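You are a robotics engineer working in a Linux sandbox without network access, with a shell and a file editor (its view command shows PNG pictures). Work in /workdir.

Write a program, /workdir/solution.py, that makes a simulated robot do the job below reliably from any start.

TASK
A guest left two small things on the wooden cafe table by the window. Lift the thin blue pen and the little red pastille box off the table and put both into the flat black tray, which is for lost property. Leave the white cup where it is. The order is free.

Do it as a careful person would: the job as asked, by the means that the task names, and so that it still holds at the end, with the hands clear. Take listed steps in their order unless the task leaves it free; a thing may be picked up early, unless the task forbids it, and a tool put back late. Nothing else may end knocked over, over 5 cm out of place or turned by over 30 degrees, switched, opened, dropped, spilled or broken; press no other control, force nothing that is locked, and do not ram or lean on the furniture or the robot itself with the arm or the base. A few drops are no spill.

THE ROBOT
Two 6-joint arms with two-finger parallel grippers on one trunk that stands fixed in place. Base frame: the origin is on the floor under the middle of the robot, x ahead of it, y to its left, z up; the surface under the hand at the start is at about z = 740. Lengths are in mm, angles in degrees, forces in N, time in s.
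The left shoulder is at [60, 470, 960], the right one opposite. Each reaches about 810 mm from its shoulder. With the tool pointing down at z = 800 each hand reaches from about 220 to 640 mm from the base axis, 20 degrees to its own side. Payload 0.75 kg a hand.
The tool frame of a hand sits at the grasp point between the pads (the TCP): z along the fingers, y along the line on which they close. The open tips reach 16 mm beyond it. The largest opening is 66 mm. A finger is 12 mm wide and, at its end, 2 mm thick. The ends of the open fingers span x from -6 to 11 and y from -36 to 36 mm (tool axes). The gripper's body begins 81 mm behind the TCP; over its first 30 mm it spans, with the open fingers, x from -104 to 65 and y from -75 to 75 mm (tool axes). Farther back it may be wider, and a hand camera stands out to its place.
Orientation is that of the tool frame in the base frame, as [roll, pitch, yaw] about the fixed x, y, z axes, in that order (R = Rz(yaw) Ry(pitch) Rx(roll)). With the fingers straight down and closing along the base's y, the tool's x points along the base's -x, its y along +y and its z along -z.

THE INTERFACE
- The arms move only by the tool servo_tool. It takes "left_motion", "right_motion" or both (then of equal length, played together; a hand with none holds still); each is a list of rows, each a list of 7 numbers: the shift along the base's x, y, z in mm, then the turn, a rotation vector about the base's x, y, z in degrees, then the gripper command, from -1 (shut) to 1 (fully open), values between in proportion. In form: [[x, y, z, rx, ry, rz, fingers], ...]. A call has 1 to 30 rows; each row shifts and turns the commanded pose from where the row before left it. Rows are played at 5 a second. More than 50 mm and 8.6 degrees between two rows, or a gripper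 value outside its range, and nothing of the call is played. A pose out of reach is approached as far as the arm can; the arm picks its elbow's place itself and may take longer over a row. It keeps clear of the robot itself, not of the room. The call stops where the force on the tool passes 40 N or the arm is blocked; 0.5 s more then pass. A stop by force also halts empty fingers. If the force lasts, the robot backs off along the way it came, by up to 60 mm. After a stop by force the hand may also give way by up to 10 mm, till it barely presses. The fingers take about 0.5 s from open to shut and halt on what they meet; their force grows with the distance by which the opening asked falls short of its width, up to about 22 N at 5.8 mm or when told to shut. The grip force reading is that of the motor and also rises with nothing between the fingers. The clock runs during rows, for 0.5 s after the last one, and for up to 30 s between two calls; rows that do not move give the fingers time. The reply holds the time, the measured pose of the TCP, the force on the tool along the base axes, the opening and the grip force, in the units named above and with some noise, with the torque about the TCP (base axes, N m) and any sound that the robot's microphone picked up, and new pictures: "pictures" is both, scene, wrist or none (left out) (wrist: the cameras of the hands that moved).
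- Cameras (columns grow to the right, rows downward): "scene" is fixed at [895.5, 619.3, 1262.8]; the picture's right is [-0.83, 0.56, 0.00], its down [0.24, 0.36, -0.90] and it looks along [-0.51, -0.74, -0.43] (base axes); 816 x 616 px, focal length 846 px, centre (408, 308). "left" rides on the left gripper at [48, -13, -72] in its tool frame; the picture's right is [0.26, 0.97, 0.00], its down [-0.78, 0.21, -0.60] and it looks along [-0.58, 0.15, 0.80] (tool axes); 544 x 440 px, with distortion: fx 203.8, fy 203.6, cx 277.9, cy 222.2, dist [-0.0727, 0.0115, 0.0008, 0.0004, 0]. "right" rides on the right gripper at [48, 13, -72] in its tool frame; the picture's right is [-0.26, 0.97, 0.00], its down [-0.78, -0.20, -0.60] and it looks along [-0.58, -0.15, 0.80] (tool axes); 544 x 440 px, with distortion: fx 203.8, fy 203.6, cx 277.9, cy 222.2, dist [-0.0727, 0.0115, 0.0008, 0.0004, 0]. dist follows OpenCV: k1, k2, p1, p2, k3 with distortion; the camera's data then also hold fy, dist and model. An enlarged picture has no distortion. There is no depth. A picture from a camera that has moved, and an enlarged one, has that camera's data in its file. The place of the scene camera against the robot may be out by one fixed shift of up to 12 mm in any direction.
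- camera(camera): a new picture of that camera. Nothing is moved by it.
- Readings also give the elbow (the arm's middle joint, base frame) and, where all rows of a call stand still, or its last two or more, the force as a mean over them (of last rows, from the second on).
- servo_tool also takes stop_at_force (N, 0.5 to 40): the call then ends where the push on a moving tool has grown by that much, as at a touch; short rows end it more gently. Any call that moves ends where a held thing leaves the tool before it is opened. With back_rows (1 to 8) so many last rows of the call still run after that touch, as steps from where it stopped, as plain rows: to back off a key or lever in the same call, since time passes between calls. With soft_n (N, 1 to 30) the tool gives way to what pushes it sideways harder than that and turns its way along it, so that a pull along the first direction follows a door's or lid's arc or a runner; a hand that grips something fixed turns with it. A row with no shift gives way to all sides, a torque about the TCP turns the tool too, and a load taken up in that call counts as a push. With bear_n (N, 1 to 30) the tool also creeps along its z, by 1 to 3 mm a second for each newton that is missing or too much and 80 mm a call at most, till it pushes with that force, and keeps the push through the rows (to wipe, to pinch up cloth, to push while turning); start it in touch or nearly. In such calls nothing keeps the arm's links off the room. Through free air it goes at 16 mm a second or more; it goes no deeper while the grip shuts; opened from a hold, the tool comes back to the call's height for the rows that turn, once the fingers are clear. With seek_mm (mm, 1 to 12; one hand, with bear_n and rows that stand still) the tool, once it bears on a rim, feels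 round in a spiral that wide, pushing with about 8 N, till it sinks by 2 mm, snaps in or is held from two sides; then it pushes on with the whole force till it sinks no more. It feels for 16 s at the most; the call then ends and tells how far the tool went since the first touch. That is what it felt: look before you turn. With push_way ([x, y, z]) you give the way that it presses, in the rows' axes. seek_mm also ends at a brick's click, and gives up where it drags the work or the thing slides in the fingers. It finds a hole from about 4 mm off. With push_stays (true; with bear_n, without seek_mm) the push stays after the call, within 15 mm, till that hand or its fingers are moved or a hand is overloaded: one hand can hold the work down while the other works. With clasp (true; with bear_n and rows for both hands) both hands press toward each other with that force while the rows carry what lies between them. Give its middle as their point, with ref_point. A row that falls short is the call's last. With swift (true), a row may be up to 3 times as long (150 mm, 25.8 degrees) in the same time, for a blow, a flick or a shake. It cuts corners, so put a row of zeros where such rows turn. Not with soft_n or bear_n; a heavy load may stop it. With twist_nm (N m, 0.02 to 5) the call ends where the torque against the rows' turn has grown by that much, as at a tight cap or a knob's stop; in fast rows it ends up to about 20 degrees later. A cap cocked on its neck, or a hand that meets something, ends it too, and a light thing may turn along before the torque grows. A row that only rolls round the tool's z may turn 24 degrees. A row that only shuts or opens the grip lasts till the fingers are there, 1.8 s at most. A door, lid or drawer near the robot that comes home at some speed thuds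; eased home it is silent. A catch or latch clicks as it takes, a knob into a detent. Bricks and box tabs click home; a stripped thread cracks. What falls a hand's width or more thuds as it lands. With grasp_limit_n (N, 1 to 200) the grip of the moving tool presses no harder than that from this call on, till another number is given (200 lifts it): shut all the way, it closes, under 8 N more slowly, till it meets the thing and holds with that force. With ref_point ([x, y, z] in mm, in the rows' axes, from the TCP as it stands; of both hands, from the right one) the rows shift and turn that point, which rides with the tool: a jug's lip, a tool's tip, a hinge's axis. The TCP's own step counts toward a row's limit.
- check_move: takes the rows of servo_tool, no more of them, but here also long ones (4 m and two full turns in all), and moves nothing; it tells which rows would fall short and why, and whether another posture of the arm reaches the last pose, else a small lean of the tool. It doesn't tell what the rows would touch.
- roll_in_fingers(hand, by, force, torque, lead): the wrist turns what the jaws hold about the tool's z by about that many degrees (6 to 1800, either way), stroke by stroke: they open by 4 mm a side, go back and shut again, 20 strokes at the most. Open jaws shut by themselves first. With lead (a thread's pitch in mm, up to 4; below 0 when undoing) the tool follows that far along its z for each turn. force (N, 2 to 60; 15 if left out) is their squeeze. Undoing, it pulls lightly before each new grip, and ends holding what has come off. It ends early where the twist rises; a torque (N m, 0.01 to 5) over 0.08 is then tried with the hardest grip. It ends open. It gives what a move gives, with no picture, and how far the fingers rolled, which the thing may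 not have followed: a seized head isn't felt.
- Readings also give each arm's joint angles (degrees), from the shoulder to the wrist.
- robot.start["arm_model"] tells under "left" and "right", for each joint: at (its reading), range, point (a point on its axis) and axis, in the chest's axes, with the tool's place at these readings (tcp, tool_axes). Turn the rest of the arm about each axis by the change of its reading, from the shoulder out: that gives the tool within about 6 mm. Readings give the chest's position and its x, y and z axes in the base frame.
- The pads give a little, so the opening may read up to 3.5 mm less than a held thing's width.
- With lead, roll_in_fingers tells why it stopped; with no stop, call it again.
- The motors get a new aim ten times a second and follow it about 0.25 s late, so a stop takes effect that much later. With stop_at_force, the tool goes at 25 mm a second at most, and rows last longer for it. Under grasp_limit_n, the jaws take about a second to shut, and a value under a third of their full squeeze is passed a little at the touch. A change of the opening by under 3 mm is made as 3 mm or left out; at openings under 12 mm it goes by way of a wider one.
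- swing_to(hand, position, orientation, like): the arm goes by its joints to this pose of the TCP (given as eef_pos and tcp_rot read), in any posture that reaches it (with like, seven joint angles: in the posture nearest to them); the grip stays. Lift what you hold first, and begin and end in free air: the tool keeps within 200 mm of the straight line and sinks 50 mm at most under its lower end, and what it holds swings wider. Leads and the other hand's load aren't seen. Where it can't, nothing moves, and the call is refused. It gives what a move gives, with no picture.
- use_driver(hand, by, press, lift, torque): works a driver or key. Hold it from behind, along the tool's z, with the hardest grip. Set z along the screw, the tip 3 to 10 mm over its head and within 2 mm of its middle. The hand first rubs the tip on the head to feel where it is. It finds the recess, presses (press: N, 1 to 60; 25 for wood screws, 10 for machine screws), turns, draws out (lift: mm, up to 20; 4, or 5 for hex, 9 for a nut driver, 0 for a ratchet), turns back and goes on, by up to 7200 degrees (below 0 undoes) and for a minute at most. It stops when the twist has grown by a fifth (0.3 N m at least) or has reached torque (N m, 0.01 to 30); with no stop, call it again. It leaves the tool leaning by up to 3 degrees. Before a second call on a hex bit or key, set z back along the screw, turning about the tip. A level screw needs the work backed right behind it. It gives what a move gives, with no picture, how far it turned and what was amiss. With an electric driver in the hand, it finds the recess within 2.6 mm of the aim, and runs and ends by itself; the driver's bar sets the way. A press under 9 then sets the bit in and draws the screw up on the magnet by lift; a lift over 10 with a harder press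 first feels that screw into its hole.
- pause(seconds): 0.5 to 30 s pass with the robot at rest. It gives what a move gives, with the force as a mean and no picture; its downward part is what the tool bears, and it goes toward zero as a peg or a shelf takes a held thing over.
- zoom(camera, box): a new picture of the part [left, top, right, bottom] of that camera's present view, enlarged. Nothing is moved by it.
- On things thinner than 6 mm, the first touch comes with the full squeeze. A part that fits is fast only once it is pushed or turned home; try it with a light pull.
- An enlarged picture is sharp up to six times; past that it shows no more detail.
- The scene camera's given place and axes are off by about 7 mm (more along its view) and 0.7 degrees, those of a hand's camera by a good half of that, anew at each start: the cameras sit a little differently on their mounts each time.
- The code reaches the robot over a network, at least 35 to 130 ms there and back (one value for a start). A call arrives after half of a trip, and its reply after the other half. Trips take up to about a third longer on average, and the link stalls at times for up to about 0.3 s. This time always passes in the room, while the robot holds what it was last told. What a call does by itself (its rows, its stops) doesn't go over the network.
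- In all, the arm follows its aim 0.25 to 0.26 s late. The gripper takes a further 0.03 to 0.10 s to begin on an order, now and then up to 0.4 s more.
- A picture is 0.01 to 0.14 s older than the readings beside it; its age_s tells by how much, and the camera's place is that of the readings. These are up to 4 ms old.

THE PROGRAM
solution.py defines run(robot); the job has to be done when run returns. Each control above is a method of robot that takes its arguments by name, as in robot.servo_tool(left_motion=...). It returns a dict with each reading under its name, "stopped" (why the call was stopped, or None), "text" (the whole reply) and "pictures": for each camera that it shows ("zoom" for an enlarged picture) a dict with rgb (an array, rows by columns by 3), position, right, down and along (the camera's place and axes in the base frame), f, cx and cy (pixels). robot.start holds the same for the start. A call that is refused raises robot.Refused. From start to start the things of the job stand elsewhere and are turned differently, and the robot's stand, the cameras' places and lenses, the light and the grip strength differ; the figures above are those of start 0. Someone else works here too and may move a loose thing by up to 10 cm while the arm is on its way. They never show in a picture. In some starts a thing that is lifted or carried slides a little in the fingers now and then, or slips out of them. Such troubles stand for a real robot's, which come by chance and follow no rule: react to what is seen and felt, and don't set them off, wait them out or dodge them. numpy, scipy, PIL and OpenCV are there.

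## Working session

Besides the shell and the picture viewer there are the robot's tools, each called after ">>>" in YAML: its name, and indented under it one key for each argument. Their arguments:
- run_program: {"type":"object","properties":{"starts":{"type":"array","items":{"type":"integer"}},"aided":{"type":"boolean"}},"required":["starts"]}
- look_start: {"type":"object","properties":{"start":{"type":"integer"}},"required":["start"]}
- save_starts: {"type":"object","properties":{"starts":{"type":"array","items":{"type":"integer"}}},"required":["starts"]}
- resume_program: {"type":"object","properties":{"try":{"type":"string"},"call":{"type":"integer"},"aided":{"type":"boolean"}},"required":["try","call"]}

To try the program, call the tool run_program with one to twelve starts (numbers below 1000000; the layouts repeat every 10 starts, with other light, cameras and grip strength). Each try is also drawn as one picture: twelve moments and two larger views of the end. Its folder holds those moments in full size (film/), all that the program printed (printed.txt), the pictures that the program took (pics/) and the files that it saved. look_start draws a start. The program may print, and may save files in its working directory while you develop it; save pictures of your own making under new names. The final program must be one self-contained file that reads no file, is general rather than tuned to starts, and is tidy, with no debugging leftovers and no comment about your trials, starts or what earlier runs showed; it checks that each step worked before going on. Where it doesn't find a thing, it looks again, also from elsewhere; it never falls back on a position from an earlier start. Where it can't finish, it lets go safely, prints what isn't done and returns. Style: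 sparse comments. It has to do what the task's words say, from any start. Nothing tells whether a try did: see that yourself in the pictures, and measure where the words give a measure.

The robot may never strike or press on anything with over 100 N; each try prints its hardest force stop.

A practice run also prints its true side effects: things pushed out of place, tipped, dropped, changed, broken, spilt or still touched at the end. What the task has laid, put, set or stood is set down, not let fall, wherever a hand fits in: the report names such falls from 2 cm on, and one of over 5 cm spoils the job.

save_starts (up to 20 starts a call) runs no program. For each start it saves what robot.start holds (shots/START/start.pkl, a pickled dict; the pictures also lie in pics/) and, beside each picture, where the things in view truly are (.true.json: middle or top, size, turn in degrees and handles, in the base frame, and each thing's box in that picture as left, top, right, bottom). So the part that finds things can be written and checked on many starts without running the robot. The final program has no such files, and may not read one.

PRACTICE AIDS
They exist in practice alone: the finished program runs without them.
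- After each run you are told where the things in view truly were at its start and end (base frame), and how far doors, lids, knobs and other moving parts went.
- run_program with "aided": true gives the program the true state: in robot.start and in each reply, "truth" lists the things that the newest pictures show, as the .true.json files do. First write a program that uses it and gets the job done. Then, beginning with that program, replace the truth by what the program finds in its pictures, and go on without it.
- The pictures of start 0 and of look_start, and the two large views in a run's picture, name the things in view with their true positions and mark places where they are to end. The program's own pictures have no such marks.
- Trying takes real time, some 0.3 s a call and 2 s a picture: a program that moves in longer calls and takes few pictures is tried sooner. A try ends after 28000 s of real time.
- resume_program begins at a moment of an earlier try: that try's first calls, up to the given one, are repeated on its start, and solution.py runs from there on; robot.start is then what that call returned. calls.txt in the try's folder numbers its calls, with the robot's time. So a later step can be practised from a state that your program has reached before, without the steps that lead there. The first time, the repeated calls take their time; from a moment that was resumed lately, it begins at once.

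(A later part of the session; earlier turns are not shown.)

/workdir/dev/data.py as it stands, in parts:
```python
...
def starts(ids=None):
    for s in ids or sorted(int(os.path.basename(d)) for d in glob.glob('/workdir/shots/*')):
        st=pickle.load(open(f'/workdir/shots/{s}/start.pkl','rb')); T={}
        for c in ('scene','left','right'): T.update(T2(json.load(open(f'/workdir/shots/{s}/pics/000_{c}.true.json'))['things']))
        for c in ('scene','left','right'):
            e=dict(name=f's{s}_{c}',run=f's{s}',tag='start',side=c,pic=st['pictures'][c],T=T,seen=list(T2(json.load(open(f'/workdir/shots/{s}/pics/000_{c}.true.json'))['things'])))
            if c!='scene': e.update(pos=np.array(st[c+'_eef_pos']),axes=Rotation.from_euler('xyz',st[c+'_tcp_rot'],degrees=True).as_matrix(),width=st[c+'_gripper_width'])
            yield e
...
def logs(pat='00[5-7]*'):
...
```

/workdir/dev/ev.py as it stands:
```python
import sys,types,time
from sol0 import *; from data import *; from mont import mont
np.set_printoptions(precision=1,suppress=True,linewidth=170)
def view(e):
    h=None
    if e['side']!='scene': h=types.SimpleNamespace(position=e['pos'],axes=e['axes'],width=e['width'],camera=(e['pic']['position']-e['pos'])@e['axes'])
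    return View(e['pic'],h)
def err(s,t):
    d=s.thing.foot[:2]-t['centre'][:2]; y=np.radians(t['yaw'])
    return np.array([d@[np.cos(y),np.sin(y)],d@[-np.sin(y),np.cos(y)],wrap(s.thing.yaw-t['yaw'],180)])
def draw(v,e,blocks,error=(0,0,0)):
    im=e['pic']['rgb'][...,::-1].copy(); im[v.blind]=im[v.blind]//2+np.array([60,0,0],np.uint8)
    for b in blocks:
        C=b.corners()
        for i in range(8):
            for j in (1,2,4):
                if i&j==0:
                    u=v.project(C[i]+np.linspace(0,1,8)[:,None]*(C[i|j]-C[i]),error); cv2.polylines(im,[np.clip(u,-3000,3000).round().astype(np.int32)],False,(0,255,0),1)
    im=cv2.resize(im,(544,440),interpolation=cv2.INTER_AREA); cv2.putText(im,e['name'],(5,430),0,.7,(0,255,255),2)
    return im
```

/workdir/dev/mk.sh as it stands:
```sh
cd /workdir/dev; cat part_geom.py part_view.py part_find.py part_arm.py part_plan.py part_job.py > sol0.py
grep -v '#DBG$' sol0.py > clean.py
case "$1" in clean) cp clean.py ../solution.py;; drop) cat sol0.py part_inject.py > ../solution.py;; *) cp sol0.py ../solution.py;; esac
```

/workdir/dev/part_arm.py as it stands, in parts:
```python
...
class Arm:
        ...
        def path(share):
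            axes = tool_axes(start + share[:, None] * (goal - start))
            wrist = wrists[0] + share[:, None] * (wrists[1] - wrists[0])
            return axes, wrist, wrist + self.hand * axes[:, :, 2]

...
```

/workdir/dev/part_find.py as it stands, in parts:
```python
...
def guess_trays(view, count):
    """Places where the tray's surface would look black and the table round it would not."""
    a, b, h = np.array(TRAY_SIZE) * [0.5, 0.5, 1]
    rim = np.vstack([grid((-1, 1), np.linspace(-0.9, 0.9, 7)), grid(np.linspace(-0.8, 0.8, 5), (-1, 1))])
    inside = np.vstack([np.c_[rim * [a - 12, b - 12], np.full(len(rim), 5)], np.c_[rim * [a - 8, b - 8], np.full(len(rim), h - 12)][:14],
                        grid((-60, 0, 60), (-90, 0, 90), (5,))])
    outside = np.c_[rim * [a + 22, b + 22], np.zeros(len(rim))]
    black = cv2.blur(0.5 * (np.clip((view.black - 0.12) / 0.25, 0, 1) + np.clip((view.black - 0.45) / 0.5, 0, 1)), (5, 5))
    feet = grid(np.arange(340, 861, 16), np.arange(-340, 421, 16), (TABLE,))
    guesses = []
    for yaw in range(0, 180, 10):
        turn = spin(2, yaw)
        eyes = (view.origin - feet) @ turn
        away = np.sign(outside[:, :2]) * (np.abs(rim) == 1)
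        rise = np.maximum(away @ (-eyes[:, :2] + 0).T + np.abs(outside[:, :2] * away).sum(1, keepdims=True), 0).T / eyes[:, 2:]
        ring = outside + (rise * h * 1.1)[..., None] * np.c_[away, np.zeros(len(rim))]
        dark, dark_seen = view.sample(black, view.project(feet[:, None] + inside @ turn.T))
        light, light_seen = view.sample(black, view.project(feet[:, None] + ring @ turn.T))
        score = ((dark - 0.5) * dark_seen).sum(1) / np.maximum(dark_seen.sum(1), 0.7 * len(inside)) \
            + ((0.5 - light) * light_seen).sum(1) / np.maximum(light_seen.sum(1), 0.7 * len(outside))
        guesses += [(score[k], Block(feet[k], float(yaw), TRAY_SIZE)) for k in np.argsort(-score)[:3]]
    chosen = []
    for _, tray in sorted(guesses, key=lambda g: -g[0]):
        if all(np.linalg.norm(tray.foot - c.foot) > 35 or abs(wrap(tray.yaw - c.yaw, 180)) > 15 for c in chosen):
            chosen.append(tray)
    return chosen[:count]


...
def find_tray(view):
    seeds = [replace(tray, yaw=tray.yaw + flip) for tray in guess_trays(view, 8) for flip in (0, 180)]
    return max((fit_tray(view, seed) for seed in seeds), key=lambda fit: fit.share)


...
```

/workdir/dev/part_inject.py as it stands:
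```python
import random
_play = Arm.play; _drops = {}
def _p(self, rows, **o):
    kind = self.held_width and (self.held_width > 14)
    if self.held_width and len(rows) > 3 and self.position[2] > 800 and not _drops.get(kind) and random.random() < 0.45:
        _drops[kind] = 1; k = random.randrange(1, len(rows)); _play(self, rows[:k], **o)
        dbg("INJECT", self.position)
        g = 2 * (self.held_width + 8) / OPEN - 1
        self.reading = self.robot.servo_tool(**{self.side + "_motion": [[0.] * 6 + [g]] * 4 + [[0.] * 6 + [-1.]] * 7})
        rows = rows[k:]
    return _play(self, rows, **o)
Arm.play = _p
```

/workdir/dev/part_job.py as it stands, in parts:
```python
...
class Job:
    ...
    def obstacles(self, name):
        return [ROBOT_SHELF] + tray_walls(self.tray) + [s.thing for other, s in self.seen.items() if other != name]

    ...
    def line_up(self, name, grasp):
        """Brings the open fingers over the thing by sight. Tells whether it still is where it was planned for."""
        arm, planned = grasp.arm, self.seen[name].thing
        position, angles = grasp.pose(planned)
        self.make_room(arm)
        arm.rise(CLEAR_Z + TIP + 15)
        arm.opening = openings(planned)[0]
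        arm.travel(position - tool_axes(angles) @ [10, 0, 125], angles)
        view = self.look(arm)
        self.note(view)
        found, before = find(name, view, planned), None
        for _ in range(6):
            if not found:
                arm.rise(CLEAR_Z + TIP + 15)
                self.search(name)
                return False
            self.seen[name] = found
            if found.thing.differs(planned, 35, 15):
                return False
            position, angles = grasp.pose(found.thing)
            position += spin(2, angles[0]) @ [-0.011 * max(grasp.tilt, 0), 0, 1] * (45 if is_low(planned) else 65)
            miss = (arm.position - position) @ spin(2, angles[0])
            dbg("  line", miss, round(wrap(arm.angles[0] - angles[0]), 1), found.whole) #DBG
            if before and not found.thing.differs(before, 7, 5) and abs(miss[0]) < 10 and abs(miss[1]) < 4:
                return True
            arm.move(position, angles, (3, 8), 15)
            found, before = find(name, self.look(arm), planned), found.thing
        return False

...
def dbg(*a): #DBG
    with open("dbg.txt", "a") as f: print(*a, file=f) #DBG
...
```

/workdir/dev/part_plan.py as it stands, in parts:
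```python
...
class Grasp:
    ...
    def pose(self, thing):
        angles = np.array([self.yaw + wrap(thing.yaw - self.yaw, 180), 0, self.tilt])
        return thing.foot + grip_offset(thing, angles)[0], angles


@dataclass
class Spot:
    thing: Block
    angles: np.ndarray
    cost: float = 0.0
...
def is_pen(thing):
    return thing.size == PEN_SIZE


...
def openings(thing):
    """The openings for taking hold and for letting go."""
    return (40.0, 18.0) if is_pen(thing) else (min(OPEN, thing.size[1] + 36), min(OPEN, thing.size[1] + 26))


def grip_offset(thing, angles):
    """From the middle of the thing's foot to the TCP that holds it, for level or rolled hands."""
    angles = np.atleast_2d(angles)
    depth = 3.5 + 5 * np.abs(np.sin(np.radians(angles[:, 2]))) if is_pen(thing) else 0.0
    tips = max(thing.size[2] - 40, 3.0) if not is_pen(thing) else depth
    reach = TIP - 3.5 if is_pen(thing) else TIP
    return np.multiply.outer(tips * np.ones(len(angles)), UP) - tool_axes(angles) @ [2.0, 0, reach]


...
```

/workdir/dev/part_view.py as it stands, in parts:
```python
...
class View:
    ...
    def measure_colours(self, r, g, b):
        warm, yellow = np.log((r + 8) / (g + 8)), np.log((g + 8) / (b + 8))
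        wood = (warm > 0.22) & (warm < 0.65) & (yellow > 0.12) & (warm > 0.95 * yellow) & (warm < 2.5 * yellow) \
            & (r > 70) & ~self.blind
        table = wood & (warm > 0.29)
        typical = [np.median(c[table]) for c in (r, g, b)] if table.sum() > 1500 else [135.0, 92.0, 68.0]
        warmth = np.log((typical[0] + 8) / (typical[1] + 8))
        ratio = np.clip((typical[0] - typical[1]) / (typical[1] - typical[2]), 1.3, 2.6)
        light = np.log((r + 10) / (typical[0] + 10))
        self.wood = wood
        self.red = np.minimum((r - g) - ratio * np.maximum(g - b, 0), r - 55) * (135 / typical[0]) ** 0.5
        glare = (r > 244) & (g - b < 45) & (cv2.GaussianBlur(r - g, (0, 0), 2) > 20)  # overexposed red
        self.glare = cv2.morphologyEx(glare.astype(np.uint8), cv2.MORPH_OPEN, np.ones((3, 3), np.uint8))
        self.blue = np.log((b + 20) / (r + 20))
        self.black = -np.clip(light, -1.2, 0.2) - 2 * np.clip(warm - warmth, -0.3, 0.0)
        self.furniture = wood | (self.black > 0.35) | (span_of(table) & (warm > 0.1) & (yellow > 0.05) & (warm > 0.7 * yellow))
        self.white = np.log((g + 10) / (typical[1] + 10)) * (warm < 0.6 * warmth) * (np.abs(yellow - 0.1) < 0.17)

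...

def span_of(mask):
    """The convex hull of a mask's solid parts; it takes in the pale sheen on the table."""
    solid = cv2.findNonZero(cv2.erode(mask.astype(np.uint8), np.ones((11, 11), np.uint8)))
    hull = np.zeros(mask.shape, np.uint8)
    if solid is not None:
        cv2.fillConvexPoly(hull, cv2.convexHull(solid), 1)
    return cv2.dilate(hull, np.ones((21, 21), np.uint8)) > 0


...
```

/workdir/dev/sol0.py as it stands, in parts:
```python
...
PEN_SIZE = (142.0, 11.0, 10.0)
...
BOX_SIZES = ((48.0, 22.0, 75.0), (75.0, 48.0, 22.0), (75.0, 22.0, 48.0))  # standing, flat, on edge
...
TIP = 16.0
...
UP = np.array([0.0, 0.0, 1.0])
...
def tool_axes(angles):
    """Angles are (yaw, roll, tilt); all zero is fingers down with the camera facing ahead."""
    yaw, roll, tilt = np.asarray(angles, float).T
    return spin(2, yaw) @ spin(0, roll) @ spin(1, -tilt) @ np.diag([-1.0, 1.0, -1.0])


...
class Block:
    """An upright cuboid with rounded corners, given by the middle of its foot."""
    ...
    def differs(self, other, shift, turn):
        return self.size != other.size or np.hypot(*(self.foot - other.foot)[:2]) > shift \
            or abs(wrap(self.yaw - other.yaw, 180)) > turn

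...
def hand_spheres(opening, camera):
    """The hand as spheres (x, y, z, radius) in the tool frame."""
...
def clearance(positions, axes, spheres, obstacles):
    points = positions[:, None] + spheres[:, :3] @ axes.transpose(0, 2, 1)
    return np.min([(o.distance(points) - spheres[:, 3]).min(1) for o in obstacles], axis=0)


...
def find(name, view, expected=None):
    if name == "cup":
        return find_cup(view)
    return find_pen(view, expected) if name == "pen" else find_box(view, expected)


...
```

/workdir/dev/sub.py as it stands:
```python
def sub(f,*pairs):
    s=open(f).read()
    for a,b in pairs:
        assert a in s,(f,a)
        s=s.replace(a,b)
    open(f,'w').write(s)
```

```bash
cd /workdir/dev; cat > t_noise.py <<'E'
from ev import *
ids=sorted(int(os.path.basename(d)) for d in glob.glob('/workdir/shots/*'))
R=[]
for e in starts(ids):
    x=e['pic']['rgb'].astype(np.float32); c=x[...,0]-2*x[...,1]+x[...,2]
    c1=cv2.GaussianBlur(c,(0,0),.7); h=c1-cv2.GaussianBlur(c1,(0,0),3)
    g=x[...,1]-cv2.GaussianBlur(x[...,1],(0,0),2)
    R.append((e['side']=='scene',1.48*np.median(np.abs(h)),1.48*np.median(np.abs(g))))
R=np.array(R)
for s in (0,1): print(s,np.percentile(R[R[:,0]==s,1:],[0,10,50,90,100],axis=0).T)
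x=np.random.normal(0,.015*255,(300,300,3)).astype(np.float32); c=x[...,0]-2*x[...,1]+x[...,2]; c1=cv2.GaussianBlur(c,(0,0),.7); h=c1-cv2.GaussianBlur(c1,(0,0),3); print(h.std())
E
python3 t_noise.py
```

```text
0 [[0.6 0.7 1.1 1.6 2. ]
 [1.2 1.5 2.2 3.  3.7]]
1 [[0.7 0.8 1.2 1.7 2. ]
 [1.5 1.9 2.9 3.8 5. ]]
3.5683699
```

```bash
cd /workdir/dev; python3 - <<'E'
from sub import sub
sub('part_view.py',('''        self.red = np.minimum((r - g) - ratio * np.maximum(g - b, 0), r - 55) * (135 / typical[0]) ** 0.5
''','''        red = np.minimum((r - g) - ratio * np.maximum(g - b, 0), r - 55) * (135 / typical[0]) ** 0.5
        self.red = without_specks(red)
'''),('''        self.glare = cv2.morphologyEx(glare.astype(np.uint8), cv2.MORPH_OPEN, np.ones((3, 3), np.uint8))
''','''        self.glare = without_specks(glare)
'''),('''def span_of(mask):''','''def without_specks(image):
    return cv2.morphologyEx(image.astype(np.float32), cv2.MORPH_OPEN, np.ones((3, 3), np.uint8))


def span_of(mask):'''))
E
sh mk.sh; time python3 t_boxs.py noise,bright,dim; cat t_find.py; git -C /workdir status 2>/dev/null | head -1
```

```text
noise 1 of 83
    18s103_13_box_line_up 18 10 [5.2 0. ] [9. 0.]
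bright 4 of 83
    14s31_11_box_line_up None None [3.3 0. ] None
    18s103_13_box_line_up 8 1 [5.2 0. ] [7.8 0. ]
    19s103_13_box_line_up 10 7 [3.7 0. ] [6.8 0. ]
    19s33_12_box_line_up 8 -12 [3.6 0. ] [5.6 0. ]
dim 1 of 83
    14s31_11_box_line_up None None [3.3 0. ] None
from ev import *
from multiprocessing import Pool
def job(src):
    out=[]; last=None
    for e in (starts([src]) if isinstance(src,int) else logs(src)):
        if e['side']=='scene' and e['tag']!='start': continue
        if e['side']!='scene' and e['width']<23 and not e['tag'].endswith(('left','transfer')): continue
        if last is not None and e['run']=='014_start38' and int(e['name'].split('_')[1])>12 and 'box' not in e['tag']: continue
        last=e; v=view(e)
        for n in LOOSE:
            s=find(n,v); t=e['T'].get(n)
            d=s and t and np.hypot(*(s.thing.foot[:2]-t['centre'][:2]))
            out.append((e['name'],e['side']=='scene',e['tag'],n,n in e['seen'],s and (round(d or 0),round(s.doubt),s.whole,round(float(s.on_wood),2))))
    return out
if __name__=='__main__':
    ids=sorted(int(os.path.basename(d)) for d in glob.glob('/workdir/shots/*'))
    runs=[r.split('/')[-1] for p in sys.argv[1:] for r in sorted(glob.glob('/workdir/runs/'+p))]
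    with Pool(2) as p: R=sum(p.map(job,ids+runs,1),[])
    pickle.dump(R,open('R.pkl','wb'))
    for n in LOOSE:
        Q=[r for r in R if r[3]==n]
        print(n,'scene found',np.mean([bool(r[5]) for r in Q if r[1]]).round(2),'wrist',np.mean([bool(r[5]) for r in Q if not r[1] and r[4]]).round(2))
        print('  FP',[(r[0],r[5][:3]) for r in Q if r[5] and r[5][0]>r[5][1]*1.3+25])
        print('  FN',[r[0] for r in Q if not r[5] and r[2].startswith(n) and r[2].endswith(('h1','h2','line_up'))])
    print('no sighting at start', [(s,n) for s in ids for n in LOOSE if not any(r[5] for r in R if r[0].startswith(f's{s}_') and r[3]==n)])
real	0m47.229s
user	1m31.991s
sys	0m0.996s
```

```bash
cd /workdir/dev; time python3 t_find.py '01[489]*' | cut -c1-900; python3 - <<'E'
from ev import *
ims=[]
for r,k in (('014_start31',11),('018_start103',13),('019_start33',12)):
    for e in logs(r):
        if e['name'].split('_')[1]==str(k):
            v=view(e); a=find('box',v); ims.append(draw(v,e,[a.thing] if a else []))
            m=np.dstack([v.glare*255,(v.red>20)*120+(v.red>38)*135,v.red*0]).astype(np.uint8); ims.append(m)
cv2.imwrite('m1.png',np.hstack([np.vstack(ims[i:i+2]) for i in range(0,len(ims),2)]))
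E
```

```text
pen scene found 0.92 wrist 0.68
  FP [('14s46_16_box_line_up', (371, 222, False)), ('18s118_156__look_at', (621, 105, False)), ('18s118_166_pen_line_up', (592, 180, False)), ('18s118_188__look_at', (617, 106, False))]
  FN ['14s36_57_pen_line_up', '18s115_2_pen_line_up']
box scene found 0.95 wrist 0.67
  FP [('s0_scene', (99, 44, np.True_)), ('s6_scene', (195, 123, np.False_)), ('s10_scene', (295, 95, np.True_)), ('s13_scene', (185, 63, np.False_)), ('s18_scene', (116, 58, np.True_)), ('s38_scene', (156, 67, np.True_)), ('s130_scene', (124, 49, np.True_)), ('s133_scene', (158, 95, np.False_)), ('s140_scene', (126, 54, np.False_)), ('s148_scene', (123, 71, np.False_)), ('18s118_53_pen_line_up', (206, 48, np.False_))]
  FN []
cup scene found 0.21 wrist 0.26
  FP [('s100_scene', (315, 60, True)), ('s109_scene', (154, 38, True)), ('14s34_1_pen_line_up', (118, 65, True)), ('14s36_59__look_at', (305, 59, True)), ('14s37_3_pen_take', (253, 45, True))]
  FN []
no sighting at start [(6, 'cup'), (16, 'cup'), (32, 'cup'), (36, 'cup'), (106, 'cup'), (111, 'cup'), (116, 'cup'), (121, 'cup'), (126, 'cup'), (129, 'cup'), (132, 'cup'), (136, 'cup'), (142, 'cup')]
real	1m16.373s
user	2m30.178s
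sys	0m0.803s
```

View /workdir/dev/m1.png

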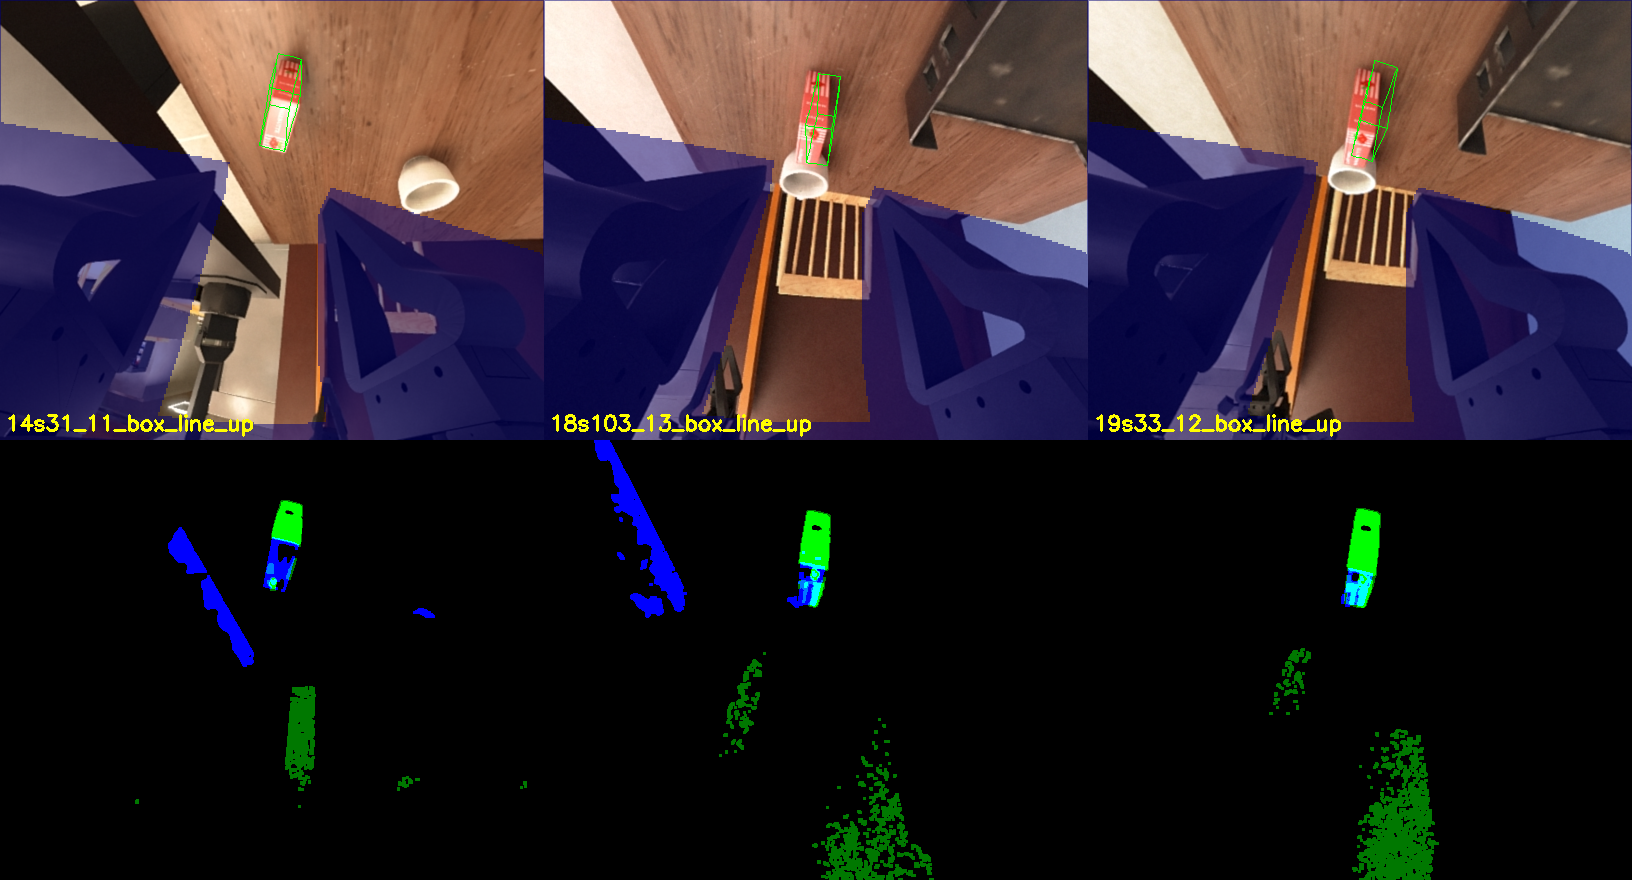

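```bash
cd /workdir/dev; sh mk.sh drop; python3 -c "import ast;ast.parse(open('/workdir/solution.py').read())"
```

```text
(no output)
```

>>> run_program:
  starts: [200,201,202,203,207,209]
  aided: true

```text
start 200: the program ran to its end; ended at 273 s after 233 calls; force stops 0; side effects: p rosehip was dropped, not set down; rosehip pastille box was let fall 13 cm into its place; picture: runs/020_start200/film.png
truly, at the start (base frame, mm): pen middle [328.0, 65.0, 745.0], turned 36.0 degrees; letter tray middle [626.0, 52.0, 772.0], turned 173.0 degrees; rosehip pastille box middle [502.0, -175.0, 777.0], turned 103.0 degrees; espresso cup middle [526.0, -271.0, 768.0], turned -90.0 degrees
truly, at the end (base frame, mm): pen middle [629.0, 109.0, 749.0], turned -50.0 degrees; letter tray middle [627.0, 51.0, 772.0], turned 173.0 degrees; rosehip pastille box middle [611.0, 14.0, 768.0], turned 73.0 degrees; espresso cup middle [526.0, -271.0, 768.0], turned -90.0 degrees
pen: it slipped out of the fingers
box: it slipped out of the fingers
box: no hand can take it there
box: no hand can take it there
box: no hand can take it there
box: no hand can take it there
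box: no hand can take it there
box: no hand can take it there
box: no hand can take it there
box: no hand can take it there
box: no hand can take it there
box: no hand can take it there
box: no hand can take it there
Not done: the box has not been set down in the tray.

start 201: the program ran to its end; ended at 242 s after 207 calls; force stops 0; side effects: office pens pen1 was dropped, not set down; pen was let fall 10 cm into its place; picture: runs/020_start201/film.png
truly, at the start (base frame, mm): pen middle [363.0, 272.0, 745.0], turned 19.0 degrees; letter tray middle [687.0, 120.0, 772.0], turned 2.0 degrees; rosehip pastille box middle [313.0, -34.0, 777.0], turned -116.0 degrees; espresso cup middle [470.0, -175.0, 768.0], turned -90.0 degrees
truly, at the end (base frame, mm): pen middle [688.0, 172.0, 748.0], turned 32.0 degrees; letter tray middle [687.0, 120.0, 772.0], turned 2.0 degrees; rosehip pastille box middle [631.0, 222.0, 781.0], turned 18.0 degrees; espresso cup middle [470.0, -175.0, 768.0], turned -90.0 degrees
pen: it slipped out of the fingers
pen: no hand can take it there
pen: no hand can take it there
pen: no hand can take it there
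box: it slipped out of the fingers
pen: no hand can take it there
pen: no hand can take it there
pen: no hand can take it there
pen: no hand can take it there
pen: no hand can take it there
pen: no hand can take it there
pen: no hand can take it there
pen: no hand can take it there
Not done: the pen has not been set down in the tray.

start 202: the program ran to its end; ended at 229 s after 201 calls; force stops 0; side effects: none; picture: runs/020_start202/film.png
truly, at the start (base frame, mm): pen middle [292.0, 250.0, 745.0], turned 37.0 degrees; letter tray middle [548.0, 163.0, 772.0], turned -5.0 degrees; rosehip pastille box middle [357.0, 28.0, 777.0], turned -153.0 degrees; espresso cup middle [470.0, -232.0, 768.0], turned -90.0 degrees
truly, at the end (base frame, mm): pen middle [564.0, 213.0, 748.0], turned -47.0 degrees; letter tray middle [560.0, 158.0, 772.0], turned -1.0 degrees; rosehip pastille box middle [572.0, 94.0, 755.0], turned -126.0 degrees; espresso cup middle [470.0, -232.0, 768.0], turned -90.0 degrees
pen: it slipped out of the fingers
box: it slipped out of the fingers
The pen and the pastille box are in the tray.

start 203: the program ran to its end; ended at 230 s after 200 calls; force stops 0; side effects: none; picture: runs/020_start203/film.png
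truly, at the start (base frame, mm): pen middle [311.0, 179.0, 745.0], turned -110.0 degrees; letter tray middle [619.0, 124.0, 772.0], turned 5.0 degrees; rosehip pastille box middle [421.0, -74.0, 777.0], turned 91.0 degrees; espresso cup middle [426.0, -171.0, 768.0], turned -90.0 degrees
truly, at the end (base frame, mm): pen middle [580.0, 181.0, 749.0], turned -49.0 degrees; letter tray middle [618.0, 125.0, 772.0], turned 5.0 degrees; rosehip pastille box middle [650.0, 175.0, 781.0], turned 131.0 degrees; espresso cup middle [426.0, -171.0, 768.0], turned -90.0 degrees
pen: it slipped out of the fingers
box: it slipped out of the fingers
The pen and the pastille box are in the tray.

start 207: the program ran to its end; ended at 417 s after 327 calls; force stops 4, the hardest at 40 N; side effects: none; picture: runs/020_start207/film.png
truly, at the start (base frame, mm): pen middle [292.0, 102.0, 745.0], turned -110.0 degrees; letter tray middle [571.0, 14.0, 772.0], turned 128.0 degrees; rosehip pastille box middle [318.0, -232.0, 777.0], turned 142.0 degrees; espresso cup middle [414.0, -271.0, 768.0], turned -90.0 degrees
truly, at the end (base frame, mm): pen middle [558.0, 23.0, 750.0], turned -19.0 degrees; letter tray middle [552.0, 5.0, 772.0], turned 130.0 degrees; rosehip pastille box middle [529.0, -65.0, 755.0], turned 100.0 degrees; espresso cup middle [414.0, -271.0, 768.0], turned -90.0 degrees
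pen: it slipped out of the fingers
pen: it is not between the fingers
pen: no hand can take it there
pen: no hand can take it there
box: it slipped out of the fingers
The pen and the pastille box are in the tray.

start 209: the program ran to its end; ended at 469 s after 333 calls; force stops 1, the hardest at 40 N; side effects: none; picture: runs/020_start209/film.png
truly, at the start (base frame, mm): pen middle [281.0, 57.0, 745.0], turned -127.0 degrees; letter tray middle [571.0, 34.0, 772.0], turned 162.0 degrees; rosehip pastille box middle [401.0, -215.0, 777.0], turned -177.0 degrees; espresso cup middle [471.0, -271.0, 768.0], turned -90.0 degrees
truly, at the end (base frame, mm): pen middle [524.0, -50.0, 748.0], turned -168.0 degrees; letter tray middle [567.0, 27.0, 772.0], turned 163.0 degrees; rosehip pastille box middle [599.0, 103.0, 755.0], turned -87.0 degrees; espresso cup middle [471.0, -271.0, 768.0], turned -90.0 degrees
pen: it slipped out of the fingers
box: it slipped out of the fingers
The pen and the pastille box are in the tray.
```

```bash
cd /workdir/runs; for s in 200 201 207; do echo == $s; grep -v step 020_start$s/dbg.txt | cut -c1-150 | head -70; done
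```

```text
== 200
tray TrayFit(tray=Block(foot=array([608.5,  37.4, 740. ]), yaw=np.float64(172.18598823276628), size=(251.0, 341.0, 64.0), radius=0.0), share=np.float6
pen left [320.5  76.7 740. ] 216 30.0 2.7 (142.0, 11.0, 10.0) False
  line [-35.   -3.2  70.6] 0.5 True
pen left [284.3 148.4 740. ] -141 25.0 2.8 (142.0, 11.0, 10.0) False
  line [-13.9   6.4  82.7] -1.1 True
  line [-4.2 -5.8 -2.1] -0.2 True
  line [-1.1  0.  -1.1] 0.5 True
  at [ 4.6  2.4 -1.8] True
  width 8.6
  spot [617.2 100.8 743.5] [ -0.  -64.    3.5] [-53.3   8.   25. ] 1.6
INJECT [293.3 159.1 837.7]
pen it slipped out of the fingers
pen left [357.2  66.8 740. ] 33 30.0 2.6 (142.0, 11.0, 10.0) False
  line [-41.8  15.7  69.3] -1.0 True
  line [ 2.   1.4 -0.3] -0.0 True
  at [ 1.  -3.2 -4.5] True
  width 8.6
  spot [625.1  99.8 743.5] [ -8.  -64.    3.5] [-53.3   8.   30. ] 1.0
  corr [-0.1 19.4  0. ] -0.6 0.4
  spot [632.4 109.9 743.5] [-16.  -56.    3.5] [-52.   8.  30.] 0.6
  down [ 2.5 -1.7 -1.8]
in_tray pen 54 0.5
box right [ 492.8 -178.2  740. ] 102 25.0 3.3 (48.0, 22.0, 75.0) False
  line [-31.5  23.1  56.8] 0.3 True
  line [-1.2 -2.4 -0.9] 4.6 True
  at [-2.4  0.9  0.5] False
  width 21.4
  spot [555.8 -24.3 743.5] [40.  88.   3.5] [43.9  0.  25. ] 2.4
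  corr [12.2 -6.6  0. ] 1.4 0.52
  spot [561.  -39.  743.5] [48.  96.   3.5] [42.9  0.  25. ] 3.0
INJECT [557.9 -41.5 912.4]
box it slipped out of the fingers
box right [591.5  -1.6 740. ] 50 40.0 6.5 (48.0, 22.0, 75.0) False
box no hand can take it there
box right [592.6   0.9 740. ] 49 40.0 8.6 (48.0, 22.0, 75.0) False
box no hand can take it there
box right [595.3   2.1 740. ] 50 40.0 10.3 (48.0, 22.0, 75.0) False
  line [-76.6  10.8  39.3] 1.1 True
  line [25.6 -6.6 -3.1] 1.8 False
box no hand can take it there
in_tray pen 30 0.05
box no hand can take it there
box no hand can take it there
box no hand can take it there
box no hand can take it there
in_tray pen 31 0.05
box no hand can take it there
box no hand can take it there
box no hand can take it there
box no hand can take it there
in_tray pen 32 0.05
== 201
tray TrayFit(tray=Block(foot=array([679.5, 120.4, 740. ]), yaw=np.float64(1.8450035910544789), size=(251.0, 341.0, 64.0), radius=0.0), share=np.float6
pen left [361.7 285.  740. ] 16 20.0 4.2 (142.0, 11.0, 10.0) False
  line [-16.8   7.7  84.5] 0.8 True
  line [ 1.2  4.8 -1.9] -0.1 True
  line [-0.3  2.5 -1.6] 0.1 True
  at [-0.9 -1.2 -1.1] True
  width 8.8
  spot [677.9 168.4 743.5] [-0.  48.   3.5] [ 30.6 -24.   20. ] 3.2
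  corr [  1.8 -11.4   0. ] -4.0 0.29
  spot [675.7 173.3 743.5] [-8.  64.   3.5] [ 29.8 -24.   20. ] 5.0
INJECT [671.7 176.2 859.7]
pen it slipped out of the fingers
pen no hand can take it there
pen no hand can take it there
pen no hand can take it there
box left [317.3 -42.1 740. ] 245 20.0 3.0 (48.0, 22.0, 75.0) False
  line [11.5  8.4 57.5] 0.7 True
  line [-20.2  -2.8   0.2] 2.9 True
  line [ 5.6 -1.3 -1.3] -0.3 True
  at [6.4 1.9 3.1] True
  width 21.4
  spot [629.2 215.  743.5] [-56.  104.    3.5] [14.8  0.  20. ] 2.3
INJECT [480.5  46.4 944.4]
box it slipped out of the fingers
box left [477.2  34.  740. ] 295 20.0 3.2 (48.0, 22.0, 75.0) False
  line [-15.5 -13.6  51.7] 0.5 True
  line [-4.5 -2.2 -1.3] -0.1 True
  at [3.9 1.1 3.7] True
  width 21.4
  spot [629.2 215.  743.5] [-56.  104.    3.5] [14.8  0.  20. ] 2.3
  corr [-3.1 11.7  0. ] 2.4 0.39
  spot [629.9 216.5 743.5] [-48.   96.    3.5] [15.5  0.  20. ] 1.5
  down [ 1.4 -1.4 -1.8]
in_tray box 50 0.07
in_tray box 47 0.06
pen no hand can take it there
pen no hand can take it there
pen no hand can take it there
pen no hand can take it there
in_tray box 47 0.06
pen no hand can take it there
pen no hand can take it there
pen no hand can take it there
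pen no hand can take it there
in_tray box 47 0.06
== 207
tray TrayFit(tray=Block(foot=array([561.4,  15.3, 740. ]), yaw=np.float64(129.51281222035857), size=(251.0, 341.0, 64.0), radius=0.0), share=np.float6
pen left [271.4 109.8 740. ] -106 25.0 3.4 (142.0, 11.0, 10.0) False
  line [-37.  -27.1  69.1] -2.7 True
  line [ 4.2 -1.8  1.8] -0.2 True
  at [-0.9  4.  -6.3] True
  width 8.8
  spot [498.6 -46.9 743.5] [-8.  88.   3.5] [-27.2 -16.   25. ] 1.6
INJECT [424.8   2.4 890.4]
pen it slipped out of the fingers
STOP [491.7 -32.6 870.5] 0.0 stopped in row 6 (left hand): the force on the tool passed its limit at 40 N (the readings are from after the 
STOP [487.7 -28.8 888.1] 0.0 stopped in row 4 (left hand): the force on the tool passed its limit at 40 N (the readings are from after the 
pen right [452.6 -17.7 740. ] 119 20.0 9.0 (142.0, 11.0, 10.0) False
  line [-37.2 -12.1  74.4] 2.2 True
  line [-8.  -5.4  6.4] -0.4 True
  line [-1.1  0.5 -3.4] -1.1 True
  at [ 1.9 11.4  2.2] True
pen it is not between the fingers
pen left [446.7 -16.5 740. ] 300 35.0 9.0 (142.0, 11.0, 10.0) False
pen no hand can take it there
pen no hand can take it there
box right [ 336.2 -228.2  740. ] 320 20.0 0.4 (48.0, 22.0, 75.0) False
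  line [-15.    4.7  53.5] -7.5 True
  line [ 3.9 -0.5 -1. ] -0.8 True
  at [-4.7  0.8  1.2] True
  width 21.3
  spot [514.9 -54.1 743.5] [-24.   80.    3.5] [44.1  0.  20. ] 0.0
INJECT [ 323.7 -228.8  842.3]
box it slipped out of the fingers
box right [ 309.6 -314.8  740. ] 49 0.0 2.8 (75.0, 48.0, 22.0) True
box right [ 294.8 -274.8  740. ] 51 0.0 2.7 (75.0, 48.0, 22.0) True
  line [ 4.6  4.1 77.1] -1.0 True
  line [  1.8 -10.5  -0.4] -1.2 False
  line [-3.1 -3.9 -3.4] 0.8 True
  at [0.7 2.8 2.9] True
  width 47.3
  spot [ 330. -130.  740.] [ 35.1 270.9   0. ] [0.3 0.  0. ] 1.2
  down [ 0.3  0.1 -5. ]
box right [ 345.2 -138.9  740. ] -2 25.0 1.4 (75.0, 48.0, 22.0) False
  line [-16.8  -6.7  80.1] -1.5 True
  line [ 7.4 -2.6 -0.7] -0.9 True
  at [-2.7 -0.1 -1.4] True
  width 46.9
  spot [544.7 -39.9 743.5] [-32.   48.    3.5] [14.1  0.  25. ] 0.8
  corr [ 8.2 -9.5  0. ] 1.7 0.29
  spot [549.3 -43.9 743.5] [-24.   48.    3.5] [13.1  0.  25. ] 0.8
  down [1.7 2.8 3.8]
in_tray box 52 0.05
in_tray box 51 0.05
pen left [441.8 -24.7 740. ] 300 25.0 15.2 (142.0, 11.0, 10.0) False
  line [-30.1  10.4  73. ] 0.2 True
  line [-8.6 -6.7  0.7] -1.8 True
  line [ 4.9  1.3 -0.6] -0.1 True
  width 8.8
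  spot [531.9  36.6 743.5] [48.   8.   3.5] [17.7 -8.  25. ] 4.5
tray moved TrayFit(tray=Block(foot=array([543.3,   5.3, 740. ]), yaw=np.float64(130.72636923654835), size=(251.0, 341.0, 64.0), radius=0.0), share=np.
  spot [562.3  32.2 743.5] [  8.  -32.    3.5] [-13.9  -8.   25. ] 2.7
STOP [554.1  37.1 859.7] 8.8 stopped in row 7 (left hand): the force on the tool passed its limit at 40 N (the readings are from after the 
  corr [17.8  5.8  0. ] 3.4 0.43
  spot [561.4  33.7 743.5] [ 16.  -16.    3.5] [-12.5  -8.   25. ] 2.9
  down [ 1.7 -0.6 -1.8]
in_tray pen 47 0.5
STOP [548.9  41.3 920.6] 65.8 stopped in row 4 (left hand): the force on the tool passed its limit at 40 N (the readings are from after the 
in_tray pen 20 0.05
in_tray box 30 0.16
```

View /workdir/runs/020_start200/film.png

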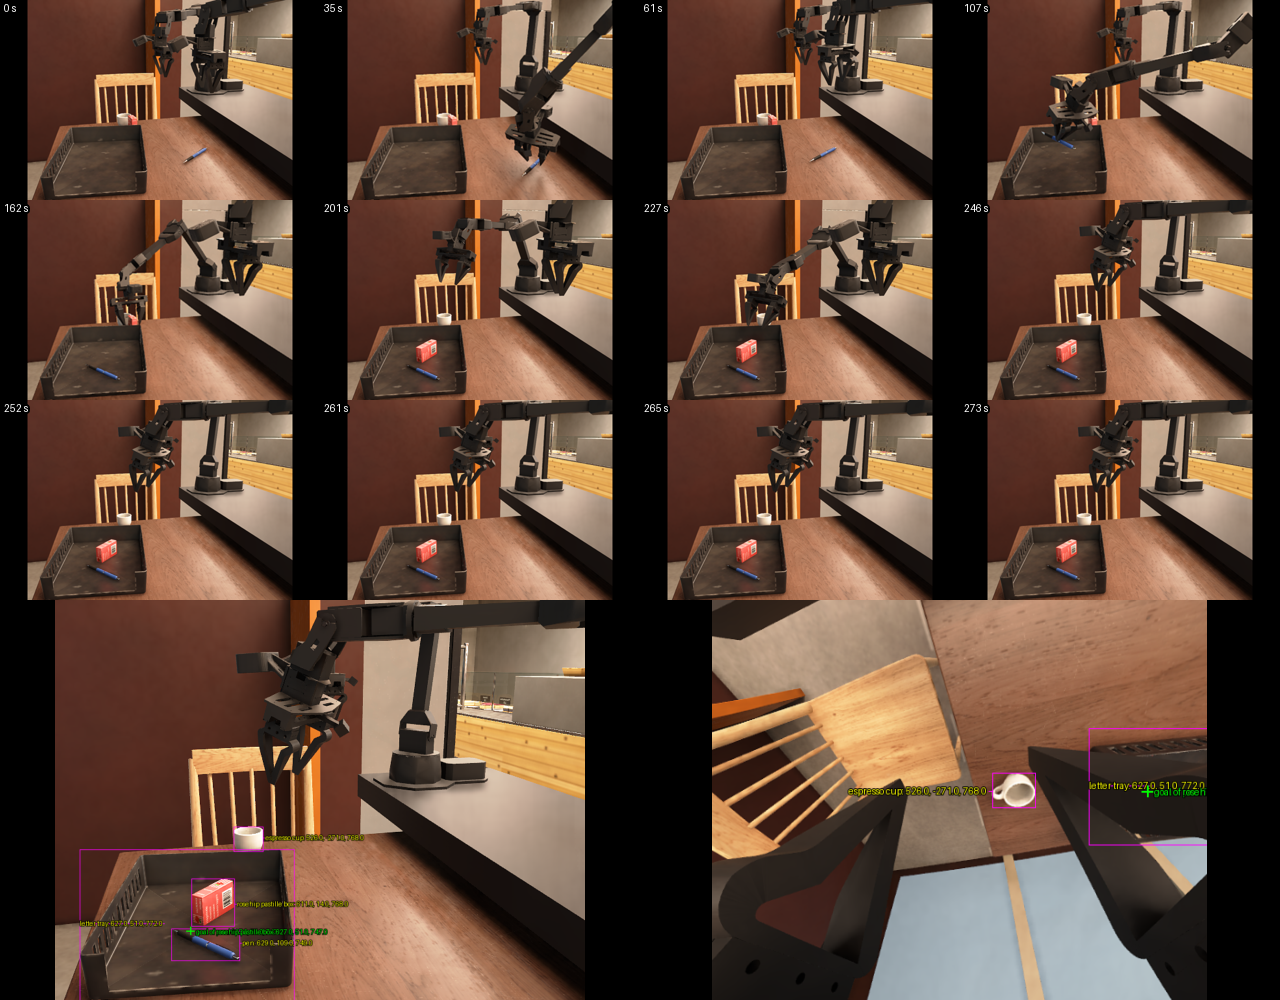

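```bash
cd /workdir/runs; for s in 202 209; do echo == $s; grep -v step 020_start$s/dbg.txt | cut -c1-150 | head -90; done
```

```text
== 202
tray TrayFit(tray=Block(foot=array([558.1, 158.1, 740. ]), yaw=np.float64(-5.879946818014472), size=(251.0, 341.0, 64.0), radius=0.0), share=np.float6
pen left [286.2 250.  740. ] 41 0.0 0.1 (142.0, 11.0, 10.0) False
  line [ 6.5 -4.4 85.3] 0.2 True
  line [-2.9  1.1 -0.4] -0.2 True
  at [ 0.6 -3.  -0.2] True
  width 8.8
  spot [556.7 222.6 743.5] [-8.  64.   3.5] [-47.1   0.    0. ] 0.0
INJECT [429.3 237.6 872.4]
pen it slipped out of the fingers
pen left [324.7 161.8 740. ] -35 0.0 0.0 (142.0, 11.0, 10.0) False
  line [ 0.1 -0.4 92.1] -0.8 True
  line [-3.3 -1.   0.7] 0.3 True
  at [ 2.6 -0.2  0.2] True
  width 8.8
  spot [556.7 222.6 743.5] [-8.  64.   3.5] [-47.1   0.    0. ] 0.0
  corr [-1.3  7.4  0. ] 4.6 0.36
  spot [558.  221.5 743.5] [-0.  56.   3.5] [-46.5   0.    0. ] 0.0
  down [ 1.8 -0.9  0.5]
in_tray pen 45 0.06
box left [350.6  17.7 740. ] 30 0.0 0.1 (48.0, 22.0, 75.0) False
  line [ -8.5 -10.1  48. ] -1.6 True
  line [-0.8  2.4 -4.1] -0.3 True
  at [1.7 0.3 1.4] False
  width 21.3
  spot [516.8 166.3 743.5] [-40.   -0.    3.5] [-46.5   0.    0. ] 0.0
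INJECT [361.3  32.3 861.1]
box it slipped out of the fingers
box left [388.6  -3.  740. ] 301 25.0 20.3 (75.0, 48.0, 22.0) False
  line [-48.4   5.4  72. ] 0.1 True
  line [ 5.5  2.8 -1. ] -0.9 False
  line [ 2.9  0.4 -0.8] -0.8 False
  at [ 6.6 -1.   2.2] False
  width 46.9
  spot [571.4 101.1 743.5] [ 16.  -64.    3.5] [-31.5   0.   25. ] 0.0
  corr [-4.1 -3.   0. ] 3.9 0.4
  spot [571.6  99.2 743.5] [ 16.  -64.    3.5] [-32.   0.  25.] 0.0
  down [ 0.4  0.1 -1.2]
in_tray box 63 0.05
in_tray pen 43 0.05
in_tray box 68 0.05
== 209
tray TrayFit(tray=Block(foot=array([583.3,  16.2, 740. ]), yaw=np.float64(162.75524155518772), size=(251.0, 341.0, 64.0), radius=0.0), share=np.float6
pen left [283.7  65.1 740. ] 234 30.0 2.8 (142.0, 11.0, 10.0) False
  line [-37.2   2.5  74.1] 1.0 True
  line [-3.7 -4.5 -1.5] 0.1 True
  line [ 1.5  1.8 -0.5] 0.0 True
  at [3.3 1.5 0. ] True
  width 8.7
  spot [612.3  82.6 743.5] [ -8.  -72.    3.5] [-55.9   8.   30. ] 0.9
INJECT [369.3  48.1 895.8]
pen it slipped out of the fingers
pen right [359.   59.9 740. ] 66 25.0 1.9 (142.0, 11.0, 10.0) False
  line [-37.2  -1.   72.8] 7.4 True
  line [ 1.9  0.5 -0.9] 0.3 True
  at [-2.4 -2.8 -3.3] True
  width 8.5
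  spot [538.5 -20.1 743.5] [32.  48.   3.5] [42.9  8.  25. ] 0.9
  corr [-12.6   5.2   0. ] -5.9 0.36
  spot [541.3 -26.9 743.5] [ 8.  56.   3.5] [28.9  0.  25. ] 0.7
  down [1.5 1.5 6.4]
in_tray pen 70 0.06
box right [ 395.3 -207.5  740. ] 353 25.0 1.3 (48.0, 22.0, 75.0) False
  line [-14.4  17.2  59. ] -5.8 True
  line [-9.3  2.5 -0.9] 0.9 True
  line [ 0.6 -0.8 -0.4] 0.6 True
  at [ 1.7 -0.4  0.6] False
  width 21.9
  spot [572.9 -75.2 743.5] [-40.   88.    3.5] [58.9  0.  25. ] 0.7
INJECT [552.  -91.6 937.7]
box it slipped out of the fingers
STOP [563.9 -84.8 926.2] 66.0 stopped in row 4 (right hand): the force on the tool passed its limit at 40 N (the readings are from after the
box left [504.3 -58.7 740. ] 333 40.0 22.0 (75.0, 48.0, 22.0) False
  line [-61.   27.5  52.4] -10.6 True
box right [500.4 -44.6 740. ] 59 20.0 8.2 (75.0, 22.0, 48.0) False
box left [502.2 -62.4 740. ] 331 40.0 23.1 (75.0, 48.0, 22.0) False
  line [-65.3  29.3  54.3] -13.3 True
box right [499.  -44.2 740. ] 60 10.0 5.9 (75.0, 22.0, 48.0) True
box left [496.8 -60.  740. ] 333 40.0 18.3 (75.0, 48.0, 22.0) False
  line [-75.   28.2  55.3] -11.5 False
  line [14.7  0.9 -2.3] 1.9 True
box right [523.  -68.7 740. ] 78 20.0 10.0 (75.0, 48.0, 22.0) True
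box right [507.8 -62.9 740. ] 155 -20.0 20.2 (75.0, 48.0, 22.0) True
  line [ 36.8 -13.6  68.1] -1.5 True
  line [0.7 0.7 1.8] 1.4 True
  at [-0.8  0.5 -2.2] True
  width 49.2
  spot [270. -70. 740.] [240.6 202.2   0. ] [ 64.4   0.  -20. ] 0.9
  down [ 0.1  0.7 -4.7]
box left [271.4 -70.2 740. ] 245 35.0 2.4 (75.0, 48.0, 22.0) False
  line [-48.    0.8  62.8] -5.4 True
  line [-1.2 -1.3 -0.4] -0.7 True
  width 47.6
  spot [612.6  99.2 743.5] [ -8.  -88.    3.5] [ 3.7  0.  35. ] 1.4
  corr [-6.8  9.1  0. ] 7.1 0.39
  spot [601.4 103.  743.5] [-16.  -80.    3.5] [ 3.9  0.  35. ] 0.4
  down [ 2.6 -2.2  3.4]
in_tray box 55 0.5
in_tray pen 57 0.05
in_tray box 53 0.05
```

```bash
cd /workdir/dev; python3 - <<'E'
from sub import sub
sub('part_find.py',('''        rise = np.maximum(away @ (-eyes[:, :2] + 0).T + np.abs(outside[:, :2] * away).sum(1, keepdims=True), 0).T / eyes[:, 2:]
        ring = outside + (rise * h * 1.1)[..., None] * np.c_[away, np.zeros(len(rim))]
''','''        behind = np.maximum(np.abs(outside[:, :2] * away).sum(1) - eyes[:, :2] @ away.T, 0) * h / eyes[:, 2:]
        ring = outside + 1.1 * behind[..., None] * np.c_[away, np.zeros(len(rim))]
'''))
sub('part_plan.py',('''        return thing.foot + grip_offset(thing, angles)[0], angles
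''','''        return thing.foot + grip_offset(thing, angles)[0], angles

    def room(self, thing, obstacles):
        position, angles = self.pose(thing)
        spheres = hand_spheres(openings(thing)[0], self.arm.camera)
        return clearance(position[None], tool_axes(angles)[None], spheres, obstacles)[0]
'''),('''    depth = 3.5 + 5 * np.abs(np.sin(np.radians(angles[:, 2]))) if is_pen(thing) else 0.0
    tips = max(thing.size[2] - 40, 3.0) if not is_pen(thing) else depth
    reach = TIP - 3.5 if is_pen(thing) else TIP
    return np.multiply.outer(tips * np.ones(len(angles)), UP) - tool_axes(angles) @ [2.0, 0, reach]
''','''    if is_pen(thing):
        height, reach = 3.5 + 5 * np.abs(np.sin(np.radians(angles[:, 2:]))), TIP - 3.5
    else:
        height, reach = max(thing.size[2] - 40, 3.0), TIP
    return height * UP - tool_axes(angles) @ [2.0, 0, reach]
'''))
sub('part_job.py',('''        """Brings the open fingers over the thing by sight. Tells whether it still is where it was planned for."""
        arm, planned = grasp.arm, self.seen[name].thing
        position, angles = grasp.pose(planned)
''','''        """Brings the open fingers over the thing by sight. Tells whether all still lies as it was planned for."""
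        arm, planned = grasp.arm, self.seen[name].thing
        position, angles = grasp.pose(planned)
        least_room = min(grasp.room(planned, self.obstacles(name)) - 15, 0)
'''),('''            if found.thing.differs(planned, 35, 15):
''','''            dbg("  room", round(least_room), round(grasp.room(found.thing, self.obstacles(name)))) #DBG
            if found.thing.differs(planned, 35, 15) or grasp.room(found.thing, self.obstacles(name)) < least_room:
'''))
E
sh mk.sh; python3 - <<'E'
import sys; sys.path.insert(0,'/workdir/dev')
from ev import *
for e in starts([3,115,104]):
    if e['side']=='scene': f=find_tray(view(e)); print(f.tray.foot,f.tray.yaw,f.share,e['T']['tray']['centre'])
for s in (PEN_SIZE,)+BOX_SIZES: print(grip_offset(Block(np.zeros(3),0,s),[[10,5,20],[0,0,0]]), grip_offset(Block(np.zeros(3),0,s),np.array([10,5,20])).shape)
E
```

```text
[633.4 131.5 740. ] 5.37451754644151 0.7920539855738327 [619.0, 124.0, 772.0]
[700.1 167.1 740. ] 267.7637442594614 0.42214243524278167 [706.0, 176.0, 772.0]
[628.5  96.7 740. ] 11.835378855271312 0.7051640851417565 [628.0, 100.0, 772.0]
[[-2.2 -1.5 17.6]
 [ 2.   0.  16. ]] (1, 3)
[[-3.3 -2.  50.7]
 [ 2.   0.  51. ]] (1, 3)
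[[-3.3 -2.  18.7]
 [ 2.   0.  19. ]] (1, 3)
[[-3.3 -2.  23.7]
 [ 2.   0.  24. ]] (1, 3)
```

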